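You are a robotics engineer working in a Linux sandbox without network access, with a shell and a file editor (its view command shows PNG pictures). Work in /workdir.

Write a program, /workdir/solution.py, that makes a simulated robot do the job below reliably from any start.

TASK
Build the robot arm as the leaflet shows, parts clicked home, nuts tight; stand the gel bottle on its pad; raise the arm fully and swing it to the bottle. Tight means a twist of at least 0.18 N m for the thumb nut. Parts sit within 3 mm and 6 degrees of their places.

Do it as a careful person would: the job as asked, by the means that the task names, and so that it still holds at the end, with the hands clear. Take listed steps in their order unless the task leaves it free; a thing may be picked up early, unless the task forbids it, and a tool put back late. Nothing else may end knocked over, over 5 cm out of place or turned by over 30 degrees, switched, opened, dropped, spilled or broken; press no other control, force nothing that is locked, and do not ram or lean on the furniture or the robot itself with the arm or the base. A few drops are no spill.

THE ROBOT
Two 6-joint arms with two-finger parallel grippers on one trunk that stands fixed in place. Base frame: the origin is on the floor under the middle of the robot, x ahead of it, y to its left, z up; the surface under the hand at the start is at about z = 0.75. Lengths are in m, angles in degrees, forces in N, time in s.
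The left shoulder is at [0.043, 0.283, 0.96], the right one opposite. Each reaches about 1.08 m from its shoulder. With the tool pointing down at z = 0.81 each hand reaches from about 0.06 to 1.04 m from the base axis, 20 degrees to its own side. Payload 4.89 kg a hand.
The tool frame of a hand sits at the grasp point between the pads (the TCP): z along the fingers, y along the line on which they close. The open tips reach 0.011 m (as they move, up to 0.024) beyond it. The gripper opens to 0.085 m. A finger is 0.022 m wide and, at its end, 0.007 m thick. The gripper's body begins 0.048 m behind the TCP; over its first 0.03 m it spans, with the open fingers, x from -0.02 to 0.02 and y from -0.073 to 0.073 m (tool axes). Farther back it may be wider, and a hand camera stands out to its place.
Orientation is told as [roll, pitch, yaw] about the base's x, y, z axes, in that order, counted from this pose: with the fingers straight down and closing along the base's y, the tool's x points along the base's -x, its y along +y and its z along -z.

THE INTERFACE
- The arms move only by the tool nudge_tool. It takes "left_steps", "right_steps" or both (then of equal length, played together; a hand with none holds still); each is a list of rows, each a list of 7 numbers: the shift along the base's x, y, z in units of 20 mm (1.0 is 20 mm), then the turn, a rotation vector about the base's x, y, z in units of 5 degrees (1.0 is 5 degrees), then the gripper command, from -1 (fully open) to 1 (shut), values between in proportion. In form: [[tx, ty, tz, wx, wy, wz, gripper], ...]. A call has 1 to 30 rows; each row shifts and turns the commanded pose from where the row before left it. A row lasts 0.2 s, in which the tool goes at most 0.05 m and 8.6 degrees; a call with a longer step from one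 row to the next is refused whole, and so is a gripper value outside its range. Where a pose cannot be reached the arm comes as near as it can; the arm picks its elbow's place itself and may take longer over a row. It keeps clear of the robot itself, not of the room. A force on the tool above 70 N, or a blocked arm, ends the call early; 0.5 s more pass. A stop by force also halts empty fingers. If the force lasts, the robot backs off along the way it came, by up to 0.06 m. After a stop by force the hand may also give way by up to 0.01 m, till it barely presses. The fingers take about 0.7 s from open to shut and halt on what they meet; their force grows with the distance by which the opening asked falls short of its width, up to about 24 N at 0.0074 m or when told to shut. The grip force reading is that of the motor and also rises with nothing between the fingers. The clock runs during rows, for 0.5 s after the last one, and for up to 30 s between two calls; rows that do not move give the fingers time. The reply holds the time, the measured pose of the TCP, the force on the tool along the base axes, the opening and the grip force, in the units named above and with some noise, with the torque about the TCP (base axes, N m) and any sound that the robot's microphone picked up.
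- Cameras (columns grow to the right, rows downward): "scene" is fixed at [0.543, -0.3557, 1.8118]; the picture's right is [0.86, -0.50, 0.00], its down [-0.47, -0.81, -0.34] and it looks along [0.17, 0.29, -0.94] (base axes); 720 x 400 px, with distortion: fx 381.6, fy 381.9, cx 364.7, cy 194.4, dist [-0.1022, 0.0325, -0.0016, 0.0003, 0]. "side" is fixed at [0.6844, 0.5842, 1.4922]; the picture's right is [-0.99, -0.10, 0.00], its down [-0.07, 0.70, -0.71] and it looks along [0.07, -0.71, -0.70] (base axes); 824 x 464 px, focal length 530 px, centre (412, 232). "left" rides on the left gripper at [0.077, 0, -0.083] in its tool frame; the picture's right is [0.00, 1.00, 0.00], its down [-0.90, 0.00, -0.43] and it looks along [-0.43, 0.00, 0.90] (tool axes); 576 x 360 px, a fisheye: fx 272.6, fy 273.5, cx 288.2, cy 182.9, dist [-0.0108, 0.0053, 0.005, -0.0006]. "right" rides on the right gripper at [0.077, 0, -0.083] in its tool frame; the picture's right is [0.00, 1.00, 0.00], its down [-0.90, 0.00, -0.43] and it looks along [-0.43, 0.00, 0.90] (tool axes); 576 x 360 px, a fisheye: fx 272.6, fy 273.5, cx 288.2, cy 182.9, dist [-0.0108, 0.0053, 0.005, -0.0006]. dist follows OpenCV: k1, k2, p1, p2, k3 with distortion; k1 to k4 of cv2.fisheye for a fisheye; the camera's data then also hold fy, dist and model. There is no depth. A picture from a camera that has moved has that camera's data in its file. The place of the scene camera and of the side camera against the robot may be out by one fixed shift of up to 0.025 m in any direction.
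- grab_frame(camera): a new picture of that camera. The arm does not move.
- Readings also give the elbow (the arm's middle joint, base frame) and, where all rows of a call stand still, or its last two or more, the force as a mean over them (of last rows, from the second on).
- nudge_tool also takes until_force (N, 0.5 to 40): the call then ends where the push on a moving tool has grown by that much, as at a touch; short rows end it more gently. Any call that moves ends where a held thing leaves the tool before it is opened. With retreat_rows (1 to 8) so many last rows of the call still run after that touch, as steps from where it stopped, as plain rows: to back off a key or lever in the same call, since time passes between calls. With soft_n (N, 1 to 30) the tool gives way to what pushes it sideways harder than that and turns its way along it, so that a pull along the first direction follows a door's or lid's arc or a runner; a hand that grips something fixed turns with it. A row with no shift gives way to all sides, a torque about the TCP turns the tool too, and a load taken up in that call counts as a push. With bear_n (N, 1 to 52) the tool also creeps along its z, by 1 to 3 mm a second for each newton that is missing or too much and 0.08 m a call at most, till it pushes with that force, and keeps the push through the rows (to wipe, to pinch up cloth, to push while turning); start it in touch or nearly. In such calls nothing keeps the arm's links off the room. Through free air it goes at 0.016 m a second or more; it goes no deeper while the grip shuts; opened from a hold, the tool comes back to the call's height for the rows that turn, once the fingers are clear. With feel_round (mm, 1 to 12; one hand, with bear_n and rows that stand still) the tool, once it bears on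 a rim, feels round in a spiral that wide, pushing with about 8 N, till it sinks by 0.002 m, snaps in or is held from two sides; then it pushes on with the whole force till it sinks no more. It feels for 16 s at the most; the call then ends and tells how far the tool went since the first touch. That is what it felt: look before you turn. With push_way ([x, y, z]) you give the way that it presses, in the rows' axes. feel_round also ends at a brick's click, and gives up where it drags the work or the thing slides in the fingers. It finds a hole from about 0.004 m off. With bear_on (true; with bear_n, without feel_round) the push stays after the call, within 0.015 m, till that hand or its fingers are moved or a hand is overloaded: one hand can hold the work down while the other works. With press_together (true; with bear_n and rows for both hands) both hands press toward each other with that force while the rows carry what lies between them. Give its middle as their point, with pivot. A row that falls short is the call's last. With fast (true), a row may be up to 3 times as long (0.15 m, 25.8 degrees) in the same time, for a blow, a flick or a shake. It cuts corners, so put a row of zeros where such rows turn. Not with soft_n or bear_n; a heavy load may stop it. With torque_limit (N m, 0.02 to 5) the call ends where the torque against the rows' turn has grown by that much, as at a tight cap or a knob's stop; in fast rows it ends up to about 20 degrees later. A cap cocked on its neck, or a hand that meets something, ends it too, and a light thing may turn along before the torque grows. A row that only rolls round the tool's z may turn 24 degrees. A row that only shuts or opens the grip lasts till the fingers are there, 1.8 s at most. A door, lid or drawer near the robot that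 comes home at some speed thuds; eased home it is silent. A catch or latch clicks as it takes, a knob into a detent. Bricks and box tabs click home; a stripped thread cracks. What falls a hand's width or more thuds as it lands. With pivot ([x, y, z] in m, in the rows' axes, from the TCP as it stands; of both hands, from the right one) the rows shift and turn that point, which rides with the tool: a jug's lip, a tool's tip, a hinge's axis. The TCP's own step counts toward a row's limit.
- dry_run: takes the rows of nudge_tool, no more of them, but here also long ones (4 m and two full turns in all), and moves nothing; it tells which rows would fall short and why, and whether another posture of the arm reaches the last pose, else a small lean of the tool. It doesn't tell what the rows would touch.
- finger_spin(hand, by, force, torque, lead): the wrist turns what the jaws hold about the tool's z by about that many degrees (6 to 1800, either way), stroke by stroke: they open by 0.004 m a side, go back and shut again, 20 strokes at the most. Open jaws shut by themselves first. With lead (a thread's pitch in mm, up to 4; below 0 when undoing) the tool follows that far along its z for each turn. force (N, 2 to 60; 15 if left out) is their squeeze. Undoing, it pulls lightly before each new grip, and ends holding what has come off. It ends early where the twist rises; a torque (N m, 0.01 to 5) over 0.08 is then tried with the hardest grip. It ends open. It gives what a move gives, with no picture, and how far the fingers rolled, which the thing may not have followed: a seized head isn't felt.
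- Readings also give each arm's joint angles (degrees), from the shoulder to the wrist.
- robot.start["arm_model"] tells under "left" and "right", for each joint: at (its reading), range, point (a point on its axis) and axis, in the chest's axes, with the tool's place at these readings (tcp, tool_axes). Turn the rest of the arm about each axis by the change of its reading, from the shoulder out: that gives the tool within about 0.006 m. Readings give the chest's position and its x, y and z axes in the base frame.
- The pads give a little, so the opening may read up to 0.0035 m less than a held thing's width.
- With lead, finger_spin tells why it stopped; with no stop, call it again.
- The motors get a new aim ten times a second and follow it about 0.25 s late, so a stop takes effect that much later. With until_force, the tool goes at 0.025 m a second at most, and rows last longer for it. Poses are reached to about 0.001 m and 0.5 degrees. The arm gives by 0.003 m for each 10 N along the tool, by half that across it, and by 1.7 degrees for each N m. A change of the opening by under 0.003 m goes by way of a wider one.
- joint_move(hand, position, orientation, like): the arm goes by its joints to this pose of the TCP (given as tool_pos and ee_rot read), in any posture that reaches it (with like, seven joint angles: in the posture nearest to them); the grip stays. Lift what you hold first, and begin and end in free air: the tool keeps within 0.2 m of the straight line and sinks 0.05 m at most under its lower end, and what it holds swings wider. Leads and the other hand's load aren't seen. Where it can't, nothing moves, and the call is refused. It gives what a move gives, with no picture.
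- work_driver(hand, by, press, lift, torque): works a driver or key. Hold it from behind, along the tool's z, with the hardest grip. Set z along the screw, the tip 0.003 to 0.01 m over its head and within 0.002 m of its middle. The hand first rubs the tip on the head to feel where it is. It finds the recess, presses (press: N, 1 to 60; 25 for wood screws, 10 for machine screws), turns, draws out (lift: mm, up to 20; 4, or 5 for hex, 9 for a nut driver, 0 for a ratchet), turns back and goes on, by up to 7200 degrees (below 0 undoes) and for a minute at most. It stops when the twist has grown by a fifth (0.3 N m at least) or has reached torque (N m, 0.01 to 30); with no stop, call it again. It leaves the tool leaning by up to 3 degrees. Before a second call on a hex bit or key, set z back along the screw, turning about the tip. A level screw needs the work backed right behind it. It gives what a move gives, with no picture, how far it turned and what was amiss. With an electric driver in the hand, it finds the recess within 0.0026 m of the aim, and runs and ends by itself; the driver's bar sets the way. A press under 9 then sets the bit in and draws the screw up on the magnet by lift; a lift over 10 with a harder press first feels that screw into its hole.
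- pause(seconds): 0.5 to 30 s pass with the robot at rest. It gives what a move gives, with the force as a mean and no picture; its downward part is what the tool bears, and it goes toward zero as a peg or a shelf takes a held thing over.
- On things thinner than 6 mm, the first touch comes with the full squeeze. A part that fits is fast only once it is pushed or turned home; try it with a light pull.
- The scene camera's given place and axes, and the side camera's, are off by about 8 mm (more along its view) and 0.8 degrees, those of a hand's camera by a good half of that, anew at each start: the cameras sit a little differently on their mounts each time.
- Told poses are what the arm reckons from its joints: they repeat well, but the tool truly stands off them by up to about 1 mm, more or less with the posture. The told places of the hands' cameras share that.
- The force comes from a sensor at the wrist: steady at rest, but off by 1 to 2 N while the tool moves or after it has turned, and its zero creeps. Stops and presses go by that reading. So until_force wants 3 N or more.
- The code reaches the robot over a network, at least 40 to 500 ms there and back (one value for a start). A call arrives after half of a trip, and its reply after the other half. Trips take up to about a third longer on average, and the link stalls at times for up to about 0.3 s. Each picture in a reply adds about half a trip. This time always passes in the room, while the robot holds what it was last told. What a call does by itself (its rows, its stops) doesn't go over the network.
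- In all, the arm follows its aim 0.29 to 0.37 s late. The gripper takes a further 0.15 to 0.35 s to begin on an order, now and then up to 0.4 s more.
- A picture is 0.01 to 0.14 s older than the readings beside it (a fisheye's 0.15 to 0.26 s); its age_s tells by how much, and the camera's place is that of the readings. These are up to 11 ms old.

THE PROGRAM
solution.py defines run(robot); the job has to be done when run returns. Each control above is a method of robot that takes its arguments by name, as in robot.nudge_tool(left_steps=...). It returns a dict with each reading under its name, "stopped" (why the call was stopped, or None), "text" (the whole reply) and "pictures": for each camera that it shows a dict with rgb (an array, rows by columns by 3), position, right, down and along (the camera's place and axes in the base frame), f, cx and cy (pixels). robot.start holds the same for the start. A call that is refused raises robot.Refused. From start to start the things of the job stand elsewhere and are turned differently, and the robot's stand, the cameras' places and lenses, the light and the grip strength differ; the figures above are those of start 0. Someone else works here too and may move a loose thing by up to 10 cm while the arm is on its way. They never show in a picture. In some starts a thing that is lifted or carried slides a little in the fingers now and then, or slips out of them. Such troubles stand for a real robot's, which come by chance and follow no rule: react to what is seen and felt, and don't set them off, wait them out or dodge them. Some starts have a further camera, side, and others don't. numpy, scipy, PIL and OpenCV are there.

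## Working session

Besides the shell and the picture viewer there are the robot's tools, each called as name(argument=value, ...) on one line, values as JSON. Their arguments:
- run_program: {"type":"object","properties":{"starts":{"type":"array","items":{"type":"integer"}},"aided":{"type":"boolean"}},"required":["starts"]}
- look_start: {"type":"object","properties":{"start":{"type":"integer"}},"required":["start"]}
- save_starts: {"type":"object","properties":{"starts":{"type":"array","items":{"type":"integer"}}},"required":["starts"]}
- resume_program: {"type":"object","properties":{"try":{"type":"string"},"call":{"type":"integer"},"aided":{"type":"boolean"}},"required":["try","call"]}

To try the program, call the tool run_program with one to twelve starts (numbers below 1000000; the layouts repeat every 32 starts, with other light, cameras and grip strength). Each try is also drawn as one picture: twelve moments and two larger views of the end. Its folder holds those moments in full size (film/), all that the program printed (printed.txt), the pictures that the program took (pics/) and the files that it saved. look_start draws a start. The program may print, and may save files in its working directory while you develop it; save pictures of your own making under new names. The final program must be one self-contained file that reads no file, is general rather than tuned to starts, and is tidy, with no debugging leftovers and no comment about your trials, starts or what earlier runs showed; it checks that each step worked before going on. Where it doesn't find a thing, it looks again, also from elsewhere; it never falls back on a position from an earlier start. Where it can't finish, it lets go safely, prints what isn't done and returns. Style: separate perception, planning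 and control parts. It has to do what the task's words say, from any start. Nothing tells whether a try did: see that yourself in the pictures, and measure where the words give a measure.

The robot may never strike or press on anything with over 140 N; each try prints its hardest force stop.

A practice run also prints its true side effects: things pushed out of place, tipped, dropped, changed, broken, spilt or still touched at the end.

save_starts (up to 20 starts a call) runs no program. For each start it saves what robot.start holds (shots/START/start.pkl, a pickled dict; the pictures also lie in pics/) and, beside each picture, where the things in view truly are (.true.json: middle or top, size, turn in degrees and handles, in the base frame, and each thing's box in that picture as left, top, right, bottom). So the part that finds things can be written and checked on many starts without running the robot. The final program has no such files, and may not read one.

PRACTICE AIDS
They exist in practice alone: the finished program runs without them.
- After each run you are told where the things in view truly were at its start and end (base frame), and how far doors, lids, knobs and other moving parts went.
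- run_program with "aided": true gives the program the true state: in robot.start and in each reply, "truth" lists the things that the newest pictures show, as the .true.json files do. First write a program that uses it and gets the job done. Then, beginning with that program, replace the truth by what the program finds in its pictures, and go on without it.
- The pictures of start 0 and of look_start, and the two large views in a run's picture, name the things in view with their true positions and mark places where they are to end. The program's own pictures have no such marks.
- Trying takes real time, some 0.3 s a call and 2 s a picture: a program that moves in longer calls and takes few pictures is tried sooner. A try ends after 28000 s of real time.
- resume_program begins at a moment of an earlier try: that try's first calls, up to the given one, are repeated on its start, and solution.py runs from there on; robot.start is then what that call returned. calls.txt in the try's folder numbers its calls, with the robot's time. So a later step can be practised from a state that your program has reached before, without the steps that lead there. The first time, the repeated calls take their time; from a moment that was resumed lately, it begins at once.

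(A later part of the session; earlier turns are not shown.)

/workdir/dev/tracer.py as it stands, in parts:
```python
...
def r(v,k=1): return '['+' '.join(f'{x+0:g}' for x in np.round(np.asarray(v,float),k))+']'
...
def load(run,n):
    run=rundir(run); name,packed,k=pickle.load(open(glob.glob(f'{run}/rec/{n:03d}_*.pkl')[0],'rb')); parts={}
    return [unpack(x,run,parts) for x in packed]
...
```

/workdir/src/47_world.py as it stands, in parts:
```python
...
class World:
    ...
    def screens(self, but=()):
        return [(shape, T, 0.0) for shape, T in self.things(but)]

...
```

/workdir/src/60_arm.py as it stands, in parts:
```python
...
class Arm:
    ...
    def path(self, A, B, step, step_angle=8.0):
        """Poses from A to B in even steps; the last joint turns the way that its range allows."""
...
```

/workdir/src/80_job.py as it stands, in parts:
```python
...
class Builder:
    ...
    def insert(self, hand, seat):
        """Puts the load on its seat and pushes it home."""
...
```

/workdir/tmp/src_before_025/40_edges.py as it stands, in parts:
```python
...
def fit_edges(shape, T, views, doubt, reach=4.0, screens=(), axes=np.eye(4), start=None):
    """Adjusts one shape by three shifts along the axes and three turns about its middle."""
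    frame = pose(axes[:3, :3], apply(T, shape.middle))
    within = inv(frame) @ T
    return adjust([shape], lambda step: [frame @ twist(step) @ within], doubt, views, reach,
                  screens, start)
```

```bash
cd /workdir; export OMP_NUM_THREADS=1; cat > tmp/seats.py <<'E'
import sys; sys.path.insert(0,'/workdir/dev')
from tracer import *
out={}
for f in sorted(glob.glob('runs/02[347]*/rec/*_misfit.pkl')):
    run=f.split('/')[1]; n=int(f.split('/')[-1][:3]); p,vs,w=load(run,n)
    fit=fit_edges(p.kind.shape,p.pose,vs,[2,2,0.3,0.3,0.3,2],4,w.screens([p]),w.base)
    if fit.support>0.4: out.setdefault((p.kind.name,*p.seat[:2,3]),[]).append(fit.values[[0,1,2,5]])
for k,v in out.items(): print(k[0],r(k[1:]),len(v),r(np.median(v,0),2),r(np.std(v,0),2))
E
python tmp/seats.py; python tmp/brief.py 023 024 027 | grep -E "p20|FR" | sed -E 's/#[0-9]+(held|base|corr) (True )?\[[^]]*\]( merit [0-9.]+| joints [-0-9. ]+)?//g; s/#[0-9]+ t[0-9f]+ m[.0-9]+//; s/#[0-9]+joints True [-0-9.]+ [-0-9.]+//' | cut -c1-150; python - <<'E'
import json,glob
for s in (2,3): print(s,[(t['name'][:8],t.get('middle')) for t in json.load(open(glob.glob(f'/workdir/shots/{s}/pics/*scene.true.json')[0]))['things']][:4] if isinstance(json.load(open(glob.glob(f'/workdir/shots/{s}/pics/*scene.true.json')[0])),dict) else str(json.load(open(glob.glob(f'/workdir/shots/{s}/pics/*scene.true.json')[0]))[:3])[:600])
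E
```

```text
cell [-117 -65] 19 [-0.2 0.08 0.12 -0.14] [0.17 0.22 0.07 0.41]
cell [-43 -65] 18 [-0.13 0.17 0.1 -0.03] [0.21 0.18 0.05 0.34]
counterweight [-141.5 37] 17 [0.02 0.02 -0.04 0.03] [0.15 0.28 0.04 0.35]
shoulder motor [-100 77.5] 17 [-0.26 -0.28 0.11 0.09] [0.11 0.18 0.07 0.22]
forearm [22.5 37] 18 [0.04 0.07 0.1 -0.08] [0.37 0.2 0.1 0.36]
thumb nut [8 37] 13 [0.27 -0.67 0.03 0.07] [0.19 0.46 0.02 0.07]
thumb nut [-44 37] 15 [0.06 -0.11 0.04 0.08] [0.15 0.11 0.01 0.08]
gripper block [90 37] 18 [-0.01 0.14 0.11 0.09] [0.18 0.31 0.08 0.24]
wrist motor [48 37] 16 [0.12 -0.11 0.04 0.14] [0.13 0.19 0.02 0.28]
jaw [111 59.5] 16 [-0.15 0.02 0.02 0.12] [0.2 0.07 0.03 0.4]
jaw [111 14.5] 16 [-0.1 0.03 0.02 -0.2] [0.14 0.11 0.03 0.3]
gel bottle [128.3 -64.5] 13 [-0.32 0.15 0.05 -0.05] [1.06 0.49 0.07 0.18]
battery cover [-80 -65] 17 [0.03 0.01 0.3 -0.17] [0.24 0.08 0.12 0.18]
32 cell  lw18 0/0 c1 touch14 p8:6 SNAP p11FR:1 mis1.0
180 0)   rw28 20/0 c3 touch27 p8:11 p11FR:0 mis1.4
150 0)   rw28 0/1 c1 touch26 p8:11 p11FR:1 mis7.1 mis1.2
32 cell  lw18 0/0 c1 touch14 p8:7 SNAP p11FR:1 mis0.7
258 block  rw28 20/0 c3 touch12 p8:9 SNAP p11FR:2 mis2.8 mis0.6
53 cell  lw18 0/0 c1 touch15 p8:8 SNAP p11FR:1 mis7.0 mis1.3
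153 0)   moved2.4 rw28 1/0 c2  touch28 p8:25 p11FR:4 p14:4 p20:4 p26:-0 mis1.6
181 nut  moved2.3 rw24 0/0 c1  touch15 p8:12 p11FR:7 spinF spinF spinT mis0.4
32 cell  lw18 0/0 c1 touch14 p8:10 p11FR:3 p14:2 SNAP p20:-2 mis0.8
158 0)   rw28 0/0 c1 touch27 p8:11 p11FR:1 mis1.8
53 cell  lw18 30/30 c5 touch8 p8:5 p11:5 p14:5 p20:4 p26:4 touch-14  touch8 p8:4 p11:4 p14:4 p20:4 p26:3 touch-14  touch7 p8:4 p11:4 p14:3 p20:3 p26:3
104 cell  lw18 30/30 c5 touch10 p8:6 SNAP p11FR:2 mis3.8 mis0.4
75 cover  rw32 0/0 c0 touch18 p8:15 SNAP p11FR:-1 mis0.6
2 [('arm base', None), ('teal for', None), ('hand gel', None), ('blue cel', None)]
3 [('arm base', None), ('teal for', None), ('hand gel', None), ('blue cel', None)]
```

```bash
cd /workdir && wc -l src/*.py && cat tmp/ed.py && cat tmp/wrapper.py && ls runs | tail -20
```

```text
   255 src/10_geometry.py
   169 src/20_models.py
   145 src/25_kinds.py
    85 src/30_camera.py
   172 src/35_colour.py
   116 src/40_edges.py
    60 src/45_base.py
   244 src/47_world.py
    25 src/50_clutter.py
   128 src/52_tracking.py
    51 src/55_terrain.py
    91 src/60_arm.py
   234 src/62_grasps.py
    95 src/65_routes.py
   130 src/70_control.py
   144 src/75_rig.py
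   278 src/80_job.py
  2422 total
import re,sys
def sub(f,a,b):
    p=f'/workdir/src/{f}'; import glob; p=glob.glob(p+'*')[0]; s=open(p).read()
    assert s.count(a)==1,(f,s.count(a),a[:60]); open(p,'w').write(s.replace(a,b))
def func(f,start,b):
    """replace the def (top-level or method) that begins with `start`"""
    import glob; p=glob.glob(f'/workdir/src/{f}*')[0]; s=open(p).read(); assert s.count(start)==1,(f,start,s.count(start))
    i=s.index(start); ind=len(start)-len(start.lstrip(' ')); lines=s[i:].split('\n'); k=1
    while k<len(lines) and (not lines[k].strip() or len(lines[k])-len(lines[k].lstrip(' '))>ind): k+=1
    while not lines[k-1].strip(): k-=1
    open(p,'w').write(s[:i]+b.strip('\n')+'\n'+'\n'.join(lines[k:]))
import os; os.environ['OMP_NUM_THREADS']='1'
import sys; sys.path.insert(0,'/workdir/dev')
import tracer
def run(robot): tracer.main(robot,faults={35:dict(drops=['CELL','WEIGHT','FOREARM','BLOCK','JAW','BOTTLE'],seed=1)})
023_start14
023_start17
023_start19
023_start25
023_start27
023_start8
024_start33
024_start34
024_start35
024_start38
024_start41
024_start45
025_start34
026_start34
027_start35
027_start39
027_start43
027_start44
027_start47
027_start48
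```

```bash
cd /workdir && cat src/80_job.py
```

```text
# --------------------------------------------------------------------------------------
# Control: the job
# --------------------------------------------------------------------------------------

TIGHT = 0.25


class Builder:
    """Does the leaflet's steps and checks each one."""

    def __init__(self, robot):
        self.rig = Rig(robot)
        self.setbacks = (Setback, robot.Refused, ValueError)
        self.shunned = []
        self.posed = False

    @property
    def world(self):
        return self.rig.world

    def remaining(self):
        """The steps that are still to be done: names, actions and how often each may be tried."""
        steps = [] if self.world else [("find the kit", self.rig.survey, 4)]
        for kind in dict.fromkeys(LEAFLET):
            if not self.world or self.world.vacancies(kind):
                steps.append((f"fit {'a' if len(kind.seats) > 1 else 'the'} {kind.name}",
                              functools.partial(self.fit, kind), 6 + 8 * len(kind.seats)))
        return steps + [("raise and swing the arm", self.finish, 10)] * (not self.posed)

    def work(self):
        """Goes on till the job is done or a step has used up its tries."""
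        tried = collections.Counter()
        while self.remaining():
            name, action, tries = self.remaining()[0]
            tried[name] += 1
            if tried[name] > tries:
                break
            try:
                self.rig.catch_up()
                action()
            except self.setbacks as setback:
                print("Setback:", setback)
                self.free_hands()
        for hand in self.rig.hands:
            with contextlib.suppress(*self.setbacks):
                self.rig.park(hand)

    def finish(self):
        self.posed = self.pose_arm(RAISED, SWUNG)

    def fit(self, kind):
        """Carries a part of this kind once: home, or to where it can be taken better."""
        world, self.posed = self.world, False
        if kind is FOREARM and not self.pose_arm(0, 0):
            return
        part = self.inspect(kind)
        threaded = [s for s in world.vacancies(kind) if kind is NUT
                    and np.linalg.norm((world.place(s) - part.pose)[:3, 3]) < 7.5]
        plan = plan_transfer(part, threaded or world.vacancies(kind), world, self.rig.arms,
                             self.shunned)
        if plan is None:
            raise Setback(f"there is no way to take the {kind.name}")
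        hand = self.rig.engage(plan.arm)
        self.pick(hand, part, plan)
        if not threaded:
            hand.move(plan.arm.drawn_in(lifted(hand.pose, 25), 0), step=10, rest=0)
        if plan.seat is None:
            self.set_down(hand, plan.goal)
        else:
            if not threaded:
                self.insert(hand, plan.seat)
            if kind is NUT:
                self.tighten(hand)
            self.let_go(hand, part, world.place(plan.seat))
            self.confirm(hand, part, plan.seat)
        self.shunned.clear()

    def inspect(self, kind):
        """The loose part of this kind that is easiest to fit, after a close look at it."""
        world, rig = self.world, self.rig
        if sum(p.kind is kind for p in world.parts) < len(kind.seats):
            rig.seek(kind)
        options = [(p, plan_transfer(p, world.vacancies(kind), world, rig.arms, self.shunned))
                   for p in world.parts if p.kind is kind and not p.seated]
        if not options:
            raise Setback(f"no loose {kind.name} is to be seen")
        part, plan = min(options, key=lambda option: option[1].cost if option[1] else np.inf)
        hand = rig.engage(plan.arm) if plan else rig.nearer_hand(part.middle)
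        views = rig.look_at(hand, kind.shape, part.pose, [part])
        if not examine(part, views, world):
            rig.lose(part)
            raise Setback(f"the {kind.name} isn't where it was")
        rig.check_parts(views, [part])
        return part

    def pick(self, hand, part, plan):
        world, name = self.world, part.kind.name
        tool = plan.start @ plan.grasp
        self.shunned.append(tool)
        hand.opening = 85.0
        self.rig.travel(hand, hover_over(hand.arm, tool, hand_hull(85), Terrain(world)))
        move = correction(part, hand.look(), world)
        if move is None:
            raise Setback(f"the {name} has moved")
        tool, part.pose = move @ tool, move @ part.pose
        hand.grip(widest_opening(tool, plan.width, Terrain(world, [part]), 20))
        try:
            self.close_in(hand, tool, f"the {name}", plan.width, part.kind.bulge)
        finally:
            if hand.gap < 3:
                self.rig.lose(part)
        hand.load, hand.held, hand.origin = part, inv(plan.grasp), move @ plan.start

    def close_in(self, hand, tool, name, width, bulge=3.0):
        """Lowers the open fingers to the grasp and shuts them on something of that width."""
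        out = way_out(tool)
        hand.feel(shift(out * min(30, (hand.pose - tool)[:3, 3] @ out)) @ tool, tool, force=5)
        if np.linalg.norm((hand.pose - tool)[:3, 3]) > 2.5:
            raise Setback(f"the fingers met something on their way to {name}")
        hand.grip(0)
        if not -3.6 < hand.gap - width < bulge:
            raise Setback(f"the fingers shut to {hand.gap:.0f} mm on {name}")

    def withdraw(self, hand):
        hand.move(hover_over(hand.arm, hand.pose, hand_hull(85), Terrain(self.world)), step=8)

    def set_down(self, hand, goal, margin=20):
        """Stands the load on the ground, by feel."""
        tool = goal @ inv(hand.held)
        self.rig.carry(hand, hand.arm.drawn_in(lifted(tool, 15), 0), lifted(tool, 8),
                       lifted(tool, -3), margin=margin)
        hand.load.flat = True
        self.let_go(hand, hand.load, goal)

    def bring_over(self, hand, goal):
        """Carries the load to just above the goal and sees how it sits in the fingers."""
        part = hand.load
        terrain = Terrain(self.world, [part])
        points = apply(goal, part.kind.shape.patches[:, :3])
        height = np.clip(8 - terrain.clearance(terrain.wide, points), 12, 34)
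        if self.rig.carry(hand, hand.arm.drawn_in(lifted(goal, height) @ inv(hand.held), 0)):
            hand.move(hand.arm.drawn_in(lifted(hand.pose, 8), 0), step=4)
        view = hand.look()
        seen = fit_held(part, view, self.world)
        if seen is None:
            raise Setback(f"the {part.kind.name} doesn't sit in the fingers as it should")
        part.pose, hand.held = seen, inv(hand.pose) @ seen
        return view

    def insert(self, hand, seat):
        """Puts the load on its seat and pushes it home."""
        world, kind = self.world, hand.load.kind
        for _ in range(3):
            view = self.bring_over(hand, world.place(seat))
            self.rig.follow_base([view])
            tool = sight_seat(kind, seat, view, world) @ inv(hand.held)
            above = lifted(tool, hand.pose[2, 3] - tool[2, 3])
            hand.move(above, step=3)
            if self.push_home(hand, kind, tool):
                return
            hand.move(lifted(hand.pose, above[2, 3] - hand.pose[2, 3]), step=5)
        raise Setback(f"the {kind.name} doesn't go home")

    def push_home(self, hand, kind, tool):
        def height():
            return hand.pose[2, 3] - tool[2, 3]

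        hand.sounds = ""
        hand.feel(lifted(tool, -2), force=4)
        if kind is BOTTLE:
            return True
        entered = 9 if kind is NUT else 6
        for force in (8, 11, 14) + ((14,) if kind is WEIGHT else (20, 26)):
            if "snap" in hand.sounds:
                break
            if force == 11 and height() > entered:
                hand.press(force, -Z, feel_round=4)
            elif force == 8 or height() < entered:
                hand.press(force, -Z)
            if not kind.clicks and height() < (entered if kind is NUT else 2):
                return True
        return "snap" in hand.sounds

    def tighten(self, hand):
        for _ in range(6):
            if hand.spin(1800, TIGHT):
                return
        raise Setback("the nut doesn't get tight")

    def let_go(self, hand, part, place):
        """Opens a little and draws the fingers off the part, which is then taken to be at place."""
        hand.load, part.pose = None, place
        terrain = Terrain(self.world, [part])
        if hand.opening == 0:
            hand.grip(widest_opening(hand.pose, hand.gap, terrain, 13))
        self.withdraw(hand)

    def confirm(self, hand, part, seat):
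        part.seat = seat
        hand.grip(85.0)
        view = hand.look()
        track_base(self.world, [view])
        if misfit(part, [view], self.world) > 2.5:
            views = self.rig.look_at(hand, part.kind.shape, part.pose, [part])
            track_base(self.world, views)
            if misfit(part, views, self.world) > 3.5:
                part.seat = None
                raise Setback(f"the {part.kind.name} doesn't sit in its place")

    def pose_arm(self, raised, swung):
        """True if the kit's arm is seen to stand at these angles; otherwise moves it there."""
        world, rig = self.world, self.rig
        hand = rig.engage(plan_arm_move(rig.arms, world, raised, swung)[0])
        lever = world.base @ arm_pose(world.raised, world.swung)
        views = rig.look_at(hand, LEVER, lever, world.parts, 220)
        rig.follow_base(views, read_joints)
        rig.check_parts(views)
        if raised and world.vacancies(BOTTLE):
            return False
        if abs(world.raised - raised) < 0.9 and abs(world.swung - swung) < 1.5:
            return True
        arm, grasp = plan_arm_move(rig.arms, world, raised, swung)
        hand = rig.engage(arm)

        def sweep(start, end):
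            return [world.base @ arm_pose(*at) @ grasp for at in np.linspace(start, end, 14)]

        lift = sweep((world.raised, world.swung), (raised, world.swung))
        hand.opening = 48.0
        rig.travel(hand, hover_over(arm, lift[0], hand.hull(), Terrain(world)))
        self.close_in(hand, lift[0], "the kit's arm", 30)
        hand.sounds = ""
        hand.move(*lift, step=3)
        if raised:
            for tool in sweep((raised + 1, world.swung), (raised + 4.5, world.swung))[::4]:
                latched = "click" in hand.sounds
                hand.move(tool, step=2)
                if latched or hand.force[2] < -22:
                    break
        hand.move(*sweep((raised, world.swung), (raised, swung)), step=3)
        hand.grip(48.0)
        world.move(world.base, raised, swung)
        self.withdraw(hand)
        return False

    def free_hands(self):
        for hand in self.rig.hands:
            for _ in range(3):
                with contextlib.suppress(*self.setbacks):
                    self.free(hand)
                    break

    def free(self, hand):
        """Puts away what the hand holds, and lifts it off the work."""
        if hand.load:
            with contextlib.suppress(*self.setbacks):
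                place = plan_release(hand.load, hand.held, hand.origin, hand.arm, self.world)
                self.set_down(hand, place, 60 if place is hand.origin else 0)
        if hand.load:
            place = self.world.settled(hand.load.kind, hand.load.pose)
            hand.feel(lifted(hand.pose, place[2, 3] - hand.load.pose[2, 3] - 3), force=4)
            self.let_go(hand, hand.load, hand.load.pose)
        if hand.dropped:
            self.rig.lose(hand.dropped)
            hand.dropped, self.shunned = None, []
        if self.world and hand.pose[2, 3] < 950:
            if hand.opening == 0:
                hand.grip(min(hand.gap + 8, 85))
            self.withdraw(hand)


def run(robot):
    builder = Builder(robot)
    builder.work()
    undone = [name for name, _, _ in builder.remaining()]
    print("Not done: " + "; ".join(undone) if undone else "The arm is built, raised and swung.")
```

```bash
cd /workdir && cat src/25_kinds.py src/47_world.py
```

```text
def _sockets(xs, z=0.0, diameter=5.5):
    return [rod((x, 0), diameter, (z - 0.05, z + 0.05), None, sharp=2) for x in xs]


def _cell_solids():
    axis = shift(0, 0, 9) @ ALONG_X
    return [rod((0, 0), 18, (-31.8, 20.2), "blue", frame=axis),
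            rod((0, 0), 18, (20.2, 31.8), "red", frame=axis)]


def _cover_solids():
    """The cover, with the straight strokes of the word on its top."""
    top = (26.7, 26.8)
    stems = [(-65.1, -65.1, -13.2, 13), (-49, -49, 0.5, 8.5), (-41.5, -41.5, -5.5, 5.5),
             (-21, -21, -5.5, 5.5), (-7.3, -13.8, -13.2, 13), (-6, 0, -8, 8), (7.6, 1.6, -8, 8),
             (8.6, 15.2, -13.2, 13), (23.3, 23.3, -13.2, 13), (48.1, 48.1, -13.2, 13),
             (64.6, 64.6, 1.5, 8.5), (66, 59.5, -13.2, -3.3)]
    bars = [(-62.2, -52, 10.8), (-62.2, -52, -2), (-36, -26.5, 11.1), (-36, -26.5, -11.2),
            (26.2, 41, 10.8), (26.2, 40, 0), (26.2, 41.6, -11), (51, 62, 10.8), (51, 62, -1)]
    solids = [box(154.5, 32, (0, top[0]), "teal"), box(150, 27, (-0.1, 0), "teal", sharp=0.7)]
    solids += [Solid([(a - 2.8, low), (a + 2.8, low), (b + 2.8, high), (b - 2.8, high)], *top,
                     "letters", sharp=0.8) for a, b, low, high in stems]
    return solids + [box((a, b), (y - 2.2, y + 2.2), top, "letters", sharp=0.8) for a, b, y in bars]


def _motor_solids(size, paint, can, height, sockets):
    return [box(*size[:2], (0, size[2]), paint),
            rod((0, 0), can, (size[2], height - 5), "steel", sharp=0.6),
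            rod((0, 0), can - 2.4, (height - 5, height - 2), "black"),
            rod((0, 0), 5.4, (height - 2, height), "black", sharp=0.3),
            *_sockets((-sockets, sockets))]


def _block_solids():
    solids = [box(27.8, 57.6, (0, 12.8), "orange"), rod((0, 0), 13.6, (12.8, 16.3), "steel")]
    return solids + _sockets((-7, 7)) + [rod((x, y), 5, (12.8, 20.8), "orange", sharp=0.3)
                                         for x in (-7, 7) for y in (-22.5, 22.5)]


def _jaw_solids():
    return [box((-34.8, -7), 13, (0, 12.9), "cream"), box((-7, 17), 9.4, (0.5, 12.6), "cream"),
            box((17, 34.8), 11, (1, 12), "black"), *_sockets((-28, -14))]


def _forearm_solids():
    solids = [box(164.6, 27.8, (0, 11.5), "teal")]
    solids += _sockets((-66.5, -14.5)) + _sockets((-66.5, -14.5), 11.5)
    return solids + [rod((x, 0), 5, (11.5, 19.3), None, sharp=0.8, contrast=0.45)
                     for x in (18.5, 32.5, 60.5, 74.5)]


def _nut_solids():
    return [rod((0, 0), 24.5, (4.8, 13.8), "black"), rod((0, 0), 13, (0, 4.8), "black", sharp=0.3),
            *(rod((0, 0), 5.4, (z - 0.05, z + 0.05), None, sharp=0.5) for z in (0, 13.8))]


def _bottle_solids():
    """The cap, the gel as it shows through the clear bottle, and the bottle's empty top."""
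    a = (np.arange(32) + 0.5) * np.pi / 16
    ring = np.c_[np.cos(a), np.sin(a)]
    oval = np.sign(ring) * np.abs(ring) ** 0.8 * (18.1, 11.3)
    return [rod((0, 0), 22.6, (76.8, 102), "navy"),
            Solid(oval, 0, 63, "gel", smooth=True, sharp=0.5),
            Solid(oval, 63, 72, None, smooth=True, sharp=0)]


@dataclass(eq=False)
class Kind:
    """A kind of loose part. Its first solid has the paint by which it is sought.

    downs: the directions in its frame that can face the ground, the proper one first.
    holds: where fingers may take it, as a box's middle and size and the axes to close along.
    alike: how many turns about its z leave it the same.
    seats: its places in the base's frame.
    bulge: by how much it may be wider between the fingers than a hold says.
    """
    name: str
    solids: list
    downs: list
    holds: list
    alike: int
    seats: list
    clicks: bool = True
    rolls: bool = False
    host: object = None
    bulge: float = 3.0

    def __post_init__(self):
        size = np.ptp(np.vstack([s.corners for s in self.solids]), axis=0).max()
        self.shape = Shape(self.solids, 1.5, 6.0 if size < 120 else 8.5)
        self.symmetries = [turn(Z, a) for a in np.arange(self.alike) * 360 / self.alike]
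        self.seats = [shift(seat) for seat in self.seats]

    def levelled(self, T):
        """The pose, turned about the middle till the nearest face to lie on is level."""
        down = max(self.downs, key=lambda d: -T[2, :3] @ d)
        middle = apply(T, self.shape.middle)
        return shift(middle) @ swivel(T[:3, :3] @ down, -Z) @ shift(-middle) @ T

    def unrolled(self, T):
        """For a part that is round about its x, the like pose whose y is level."""
        roll = np.degrees(np.arctan2(-T[2, 1], T[2, 2])) if self.rolls else 0
        return T @ turn(X, roll, self.shape.middle)

    def rest(self, down):
        """The pose in which it lies that way on z = 0 with its middle over the origin."""
        T = swivel(down, -Z)
        middle = apply(T, self.shape.middle)
        return shift(-middle[0], -middle[1], -apply(T, self.shape.corners)[:, 2].min()) @ T


LINE = PIVOT[1]
CELL = Kind("cell", _cell_solids(), [-Z],
            [((0, 0, 9), (40, 18, 14), "y"), ((0, 0, 9), (63.6, 16, 16), "x")], 1,
            [(-117, -65, 15.5), (-43, -65, 15.5)], rolls=True)
COVER = Kind("battery cover", _cover_solids(), [-Z, Y, -Y, Z, X, -X],
             [((x, 0, 13.3), (44, 32, 26.7), "yz") for x in (0, -52, 52)], 1,
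             [(-80, -65, PLATE_TOP)])
WEIGHT = Kind("counterweight", [box(25.6, 29.6, (0, 17.8), "brass"), *_sockets((-7, 7))],
              [-Z, Y, X, Z], [((0, 0, 8.9), (25.6, 29.6, 17.8), "xyz")], 2,
              [(-141.5, LINE, ARM_TOP)])
SHOULDER = Kind("shoulder motor", _motor_solids((35.7, 25.3, 44.2), "orange", 22.6, 75, 9),
                [-Z, Y, X], [((0, 0, z), (35.7, 25.6, 24), "xy") for z in (32, 20)], 2,
                [(PIVOT[0], 77.5, TURNTABLE_TOP)])
FOREARM = Kind("forearm", _forearm_solids(), [-Z, Y, -Y, unit([-8.3, 0, 98.3]), X, -X],
               [((x, 0, 5.7), (40, 27.8, 11.5), axes)
                for x, axes in ((0, "yz"), (-40, "yz"), (40, "y"))], 1,
               [(22.5, LINE, ARM_TOP)], clicks=False)
NUT = Kind("thumb nut", _nut_solids(), [-Z, X, Z], [((0, 0, 7.3), (16, 24.5, 13), "y")], 24,
           [(x, LINE, FOREARM_TOP) for x in STUDS], clicks=False)
BLOCK = Kind("gripper block", _block_solids(), [-Z, Y, X, Z],
             [((0, 0, 6.4), (27.8, 57.6, 12.8), "xy")], 2, [(90, LINE, FOREARM_TOP)],
             host=FOREARM)
WRIST = Kind("wrist motor", _motor_solids((28, 21.7, 15.6), "cream", 16.5, 37.8, 7), [-Z, Y, X],
             [((0, 0, 7.7), (28, 22, 15.5), "xy")], 2, [(48, LINE, FOREARM_TOP)], host=FOREARM)
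JAW = Kind("jaw", _jaw_solids(), [-Z, Y, -Y, Z],
           [((-21, 0, 6.4), (27.8, 13, 12.9), "yz"), ((0, 0, 6.4), (69.6, 11, 11), "x")], 1,
           [(111, LINE + y, BLOCK_TOP) for y in (-22.5, 22.5)], host=BLOCK)
BOTTLE = Kind("gel bottle", _bottle_solids(), [-Z, Y],
              [((0, 0, z), (35.5, 24.8, 30), "xy") for z in (56, 44)], 2, [PAD], clicks=False,
              bulge=13)

LEAFLET = [CELL, CELL, COVER, WEIGHT, SHOULDER, FOREARM, NUT, NUT, BLOCK, WRIST, JAW, JAW, BOTTLE]


# --------------------------------------------------------------------------------------
# Perception: where everything lies
# --------------------------------------------------------------------------------------

@dataclass(eq=False)
class Part:
    kind: Kind
    pose: np.ndarray
    flat: bool = False
    merit: float = 0.0
    seat: np.ndarray = None

    @property
    def seated(self):
        return self.seat is not None

    @property
    def middle(self):
        return apply(self.pose, self.kind.shape.middle)


BENCH = (170, 440)
FOOTING = Shape(PLATE, 3.0, 12.0)
SWIVEL = Shape(TURNTABLE, 2.0, 12.0)
LEVER = Shape(UPPER_ARM, 2.0, 12.0)


def _tiers(base, raised, swung):
    """The poses of the plate, the turntable and the upper arm."""
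    return base, base @ swing_pose(swung), base @ arm_pose(raised, swung)


def _tier(seat):
    return int(np.searchsorted([TURNTABLE_TOP, ARM_TOP], seat[2, 3], "right"))


class World:
    """What is believed of the room. Parts with a seat ride on the base."""

    def __init__(self, base, board):
        self.base, self.board = base, board
        self.front = apply(board, BOARD.corners)[:, 0].min()
        self.raised = self.swung = 0.0
        self.parts, self.missed = [], []
        self.clutter = np.full(np.ptp(WORKSPACE, axis=1).astype(int) // 5, TABLE, np.float32)

    def mounted(self):
        """The base's pieces and the parts on it, as shapes with their seats."""
        pieces = [(FOOTING, 0, np.eye(4)), (SWIVEL, 1, np.eye(4)), (LEVER, 2, np.eye(4))]
        return pieces + [(p.kind.shape, _tier(p.seat), p.seat) for p in self.parts if p.seated]

    def landmarks(self):
        """All that stands on the plate, as one shape in the base's frame."""
        tiers = _tiers(np.eye(4), self.raised, self.swung)
        solids = [s.moved(tiers[tier] @ seat) for shape, tier, seat in self.mounted()
                  for s in shape.solids]
        return Shape(solids[1:], 4.0, 9.0)

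    def place(self, seat):
        return _tiers(self.base, self.raised, self.swung)[_tier(seat)] @ seat

    def move(self, base, raised, swung):
        self.base, self.raised, self.swung = base, raised, swung
        for part in self.parts:
            if part.seated:
                part.pose = self.place(part.seat)

    def add(self, part):
        """Takes in a part, and strikes out the clutter where it has been found to lie."""
        self.parts.append(part)
        cells = np.indices(self.clutter.shape).reshape(2, -1).T * 5 + np.array(WORKSPACE)[:, 0]
        points = apply(inv(part.pose), np.c_[cells, np.full(len(cells), part.middle[2])])
        self.clutter[part.kind.shape.distance(points).reshape(self.clutter.shape) < 18] = TABLE

    def remove(self, part):
        self.parts.remove(part)
        self.missed.append(part)

    def beyond_bench(self, points):
        """How far points lie outside the stretch of table on which the kit is laid out."""
        outside = np.abs(points - self.board[:3, 3])[..., :2] - BENCH
        return np.linalg.norm(np.maximum(outside, 0), axis=-1)

    def suspicion(self, part):
        """What speaks against a find: it is far off, or its place has often proved empty."""
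        misses = sum(p.kind is part.kind and np.linalg.norm(p.middle - part.middle) < 25
                     for p in self.missed)
        return min(0.0015 * self.beyond_bench(part.middle), 0.2) + 0.1 * max(misses - 1, 0)

    def vacancies(self, kind):
        taken = [p.seat[:3, 3] for p in self.parts if p.seated]
        return [s for s in kind.seats if not any(np.allclose(s[:3, 3], at) for at in taken)]

    def things(self, but=()):
        """Shapes with their poses."""
        pieces = zip((FOOTING, SWIVEL, LEVER), _tiers(self.base, self.raised, self.swung))
        return [*pieces, *((p.kind.shape, p.pose) for p in self.parts if p not in but)]

    def screens(self, but=()):
        return [(shape, T, 0.0) for shape, T in self.things(but)]

    def level(self, points):
        """The height of the table, the board or the base plate under these points."""
        points = np.atleast_2d(points)
        heights = np.full(len(points), TABLE)
        for solid, T in ((BOARD.solids[0], self.board), (PLATE[0], self.base)):
            over = np.all(np.abs(apply(inv(T), points)[:, :2]) < solid.outline.max(0), 1)
            heights[over] = T[2, 3] + solid.high
        return heights

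    def settled(self, kind, T):
        """The pose nearest to T in which a part of this kind lies flat on the ground."""
        T = kind.levelled(kind.unrolled(T))
        ground = self.level(apply(T, kind.shape.middle))[0]
        return shift(0, 0, ground - apply(T, kind.shape.corners)[:, 2].min()) @ T


@dataclass
class Sighting:
    pose: np.ndarray
    flat: bool
    weight: float
    merit: float


def merit_of(fit, matcher):
    """How well edges and paints bear a fit out: about 0.8 for the real thing."""
    return fit.support + 0.2 * min(matcher.agreement(fit.pose)[0], 1.2)


class Search:
    """The search for the pose of one loose part in a few pictures."""

    def __init__(self, kind, evidences, world, but=()):
        self.kind, self.world = kind, world
        self.matcher = Matcher(kind.shape, evidences)
        self.views, self.screens = [e.view for e in evidences], world.screens(but)

    def levelled(self, T):
        return self.world.settled(self.kind, T)

    def lies_flat(self, T):
        corners = self.kind.shape.corners
        return np.abs(apply(self.levelled(T), corners) - apply(T, corners))[:, 2].max() < 1.8

    def fit(self, T, flat, reach=3.0):
        shape = self.kind.shape
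        freedom = [3, 3, 0.6, 0.1, 0.1, 8] if flat else [3, 3, 3, 8, 8, 8]
        fit = fit_edges(shape, self.levelled(T) if flat else T, self.views, freedom, reach,
                        self.screens)
        weight = (fit.weight + 0.02 * self.matcher.paint_scores([fit.pose])[0]
                  + np.sqrt(fit.wanted) * (0.5 * flat - self._oddness(fit.pose)))
        return Sighting(self.kind.unrolled(fit.pose), flat, weight, merit_of(fit, self.matcher))

    def fits(self, T, reach=3.0):
        """The sightings that come of T if the part lies flat and if it leans on something."""
        return [self.fit(T, flat, reach) for flat in (True, False)]

    def _oddness(self, T):
        """More than naught for a pose that floats, is sunk into the ground or is upside down."""
        points = apply(T, self.kind.shape.patches[:, :3])
        gap = min(BOARD.distance(apply(inv(self.world.board), points)).min(),
                  (points[:, 2] - self.world.level(points)).min())
        return np.clip(0.25 * (abs(gap - 0.5) - 2), 0, 1.8) + 0.4 * (T[2, 2] < -0.7)

    def _leanings(self, T, leans):
        """T turned about its middle to all headings, and leaning every way by these angles."""
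        middle = shift(apply(T, self.kind.shape.middle))
        poses = [T @ turn(axis, a, self.kind.shape.middle) for axis in (X, Y, Z) for a in leans
                 if abs(T[2, :3] @ axis) < 0.7]
        turns = middle @ twists(np.outer(np.arange(0, 360, 10), np.eye(6)[5])) @ inv(middle)
        return (turns[:, None] @ np.array([T] * 3 + poses)).reshape(-1, 4, 4)

    def near(self, place, least=0.3):
        """The sightings near the place, for each way of lying whose paints agree so well."""
        matcher, shape = self.matcher, self.kind.shape
        ground = self.world.level(place)[0]
        sightings = []
        for down in self.kind.downs:
            T = self.kind.rest(down)
            perch = place[2] - apply(T, shape.solids[0].corners)[:, 2].mean()
            perched = ground > TABLE + BOARD_TOP + 5 and perch > ground + 20
            T = shift(0, 0, perch if perched else ground) @ T
            poses = matcher.placings(T, place, shape.solids[0].corners, 15)
            T = matcher.evolve(poses, matcher.paint_scores, 5, 4, keep=8, brood=6)
            if matcher.agreement(T)[0] > least:
                poses = self._leanings(T, (-45, -30, -15, 15, 30, 45))
                sightings += self.fits(matcher.evolve(poses, matcher.scores, 2.5, 8))
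                poses = self._leanings(self.levelled(T), ())
                sightings.append(self.fit(matcher.evolve(poses, matcher.scores, 2, 5, True), True))
        return sightings

    def best(self, sightings, turns):
        """The best of the sightings and of what comes of turning it about its body's middle."""
        best = max(sightings, key=lambda s: s.weight)
        T, body = best.pose, self.kind.solids[0].corners.mean(0) * Z
        for axis, degrees in turns if best.merit > 0.35 else ():
            best = max(best, *self.fits(T @ turn(axis, degrees, body)), key=lambda s: s.weight)
        return best


FLIPS = [(axis, 180) for axis in (X, Y, Z)]
TUMBLES = [(axis, a) for axis in (X, Y, Z) for a in (-90, -25, 25, 90)]


def candidates(kind, evidences, world, region, count, highest):
    """Parts of this kind as they may lie in the region."""
    spot = kind.shape.solids[0]
    middles = [apply(kind.rest(down), spot.corners)[:, 2].mean() for down in kind.downs[:2]]
    heights = [TABLE + z + rise for z in middles[:1 + (np.ptp(middles) > 20)]
               for rise in range(2, highest, 10)]
    for place in blobs(spot.paint, evidences, region, heights, 6, count):
        search = Search(kind, best_for(evidences, place, 4), world)
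        sightings = search.views and search.near(place)
        if sightings:
            best = search.best(sightings, FLIPS)
            part = Part(kind, best.pose, best.flat)
            part.merit = best.merit - world.suspicion(part)
            yield part


def overlap(a, b):
    """Whether two parts claim the same room."""
    inside = b.kind.shape.distance(apply(inv(b.pose) @ a.pose, a.kind.shape.patches[:, :3])) < 2
    return inside.mean() > 0.25


def find_parts(kinds, views, world, region=WORKSPACE, highest=25):
    """Adds to the world what it can find of these kinds; returns the kinds still missing."""
    missing = list(kinds)
    evidences = [Evidence(v, world.things()) for v in views]
    for count, least in ((3, 0.72), (8, 0.66), (16, 0.55)):
        found = [part for kind in dict.fromkeys(missing)
                 for part in candidates(kind, evidences, world, region, count, highest)]
        for part in sorted(found, key=lambda p: -p.merit * p.kind.shape.radius ** 0.1):
            if (part.merit > least and part.kind in missing
                    and not any(overlap(part, p) or overlap(p, part) for p in world.parts)):
                missing.remove(part.kind)
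                world.add(part)
                for evidence in evidences:
                    evidence.account_for(part.kind.shape, part.pose)
    return missing
```

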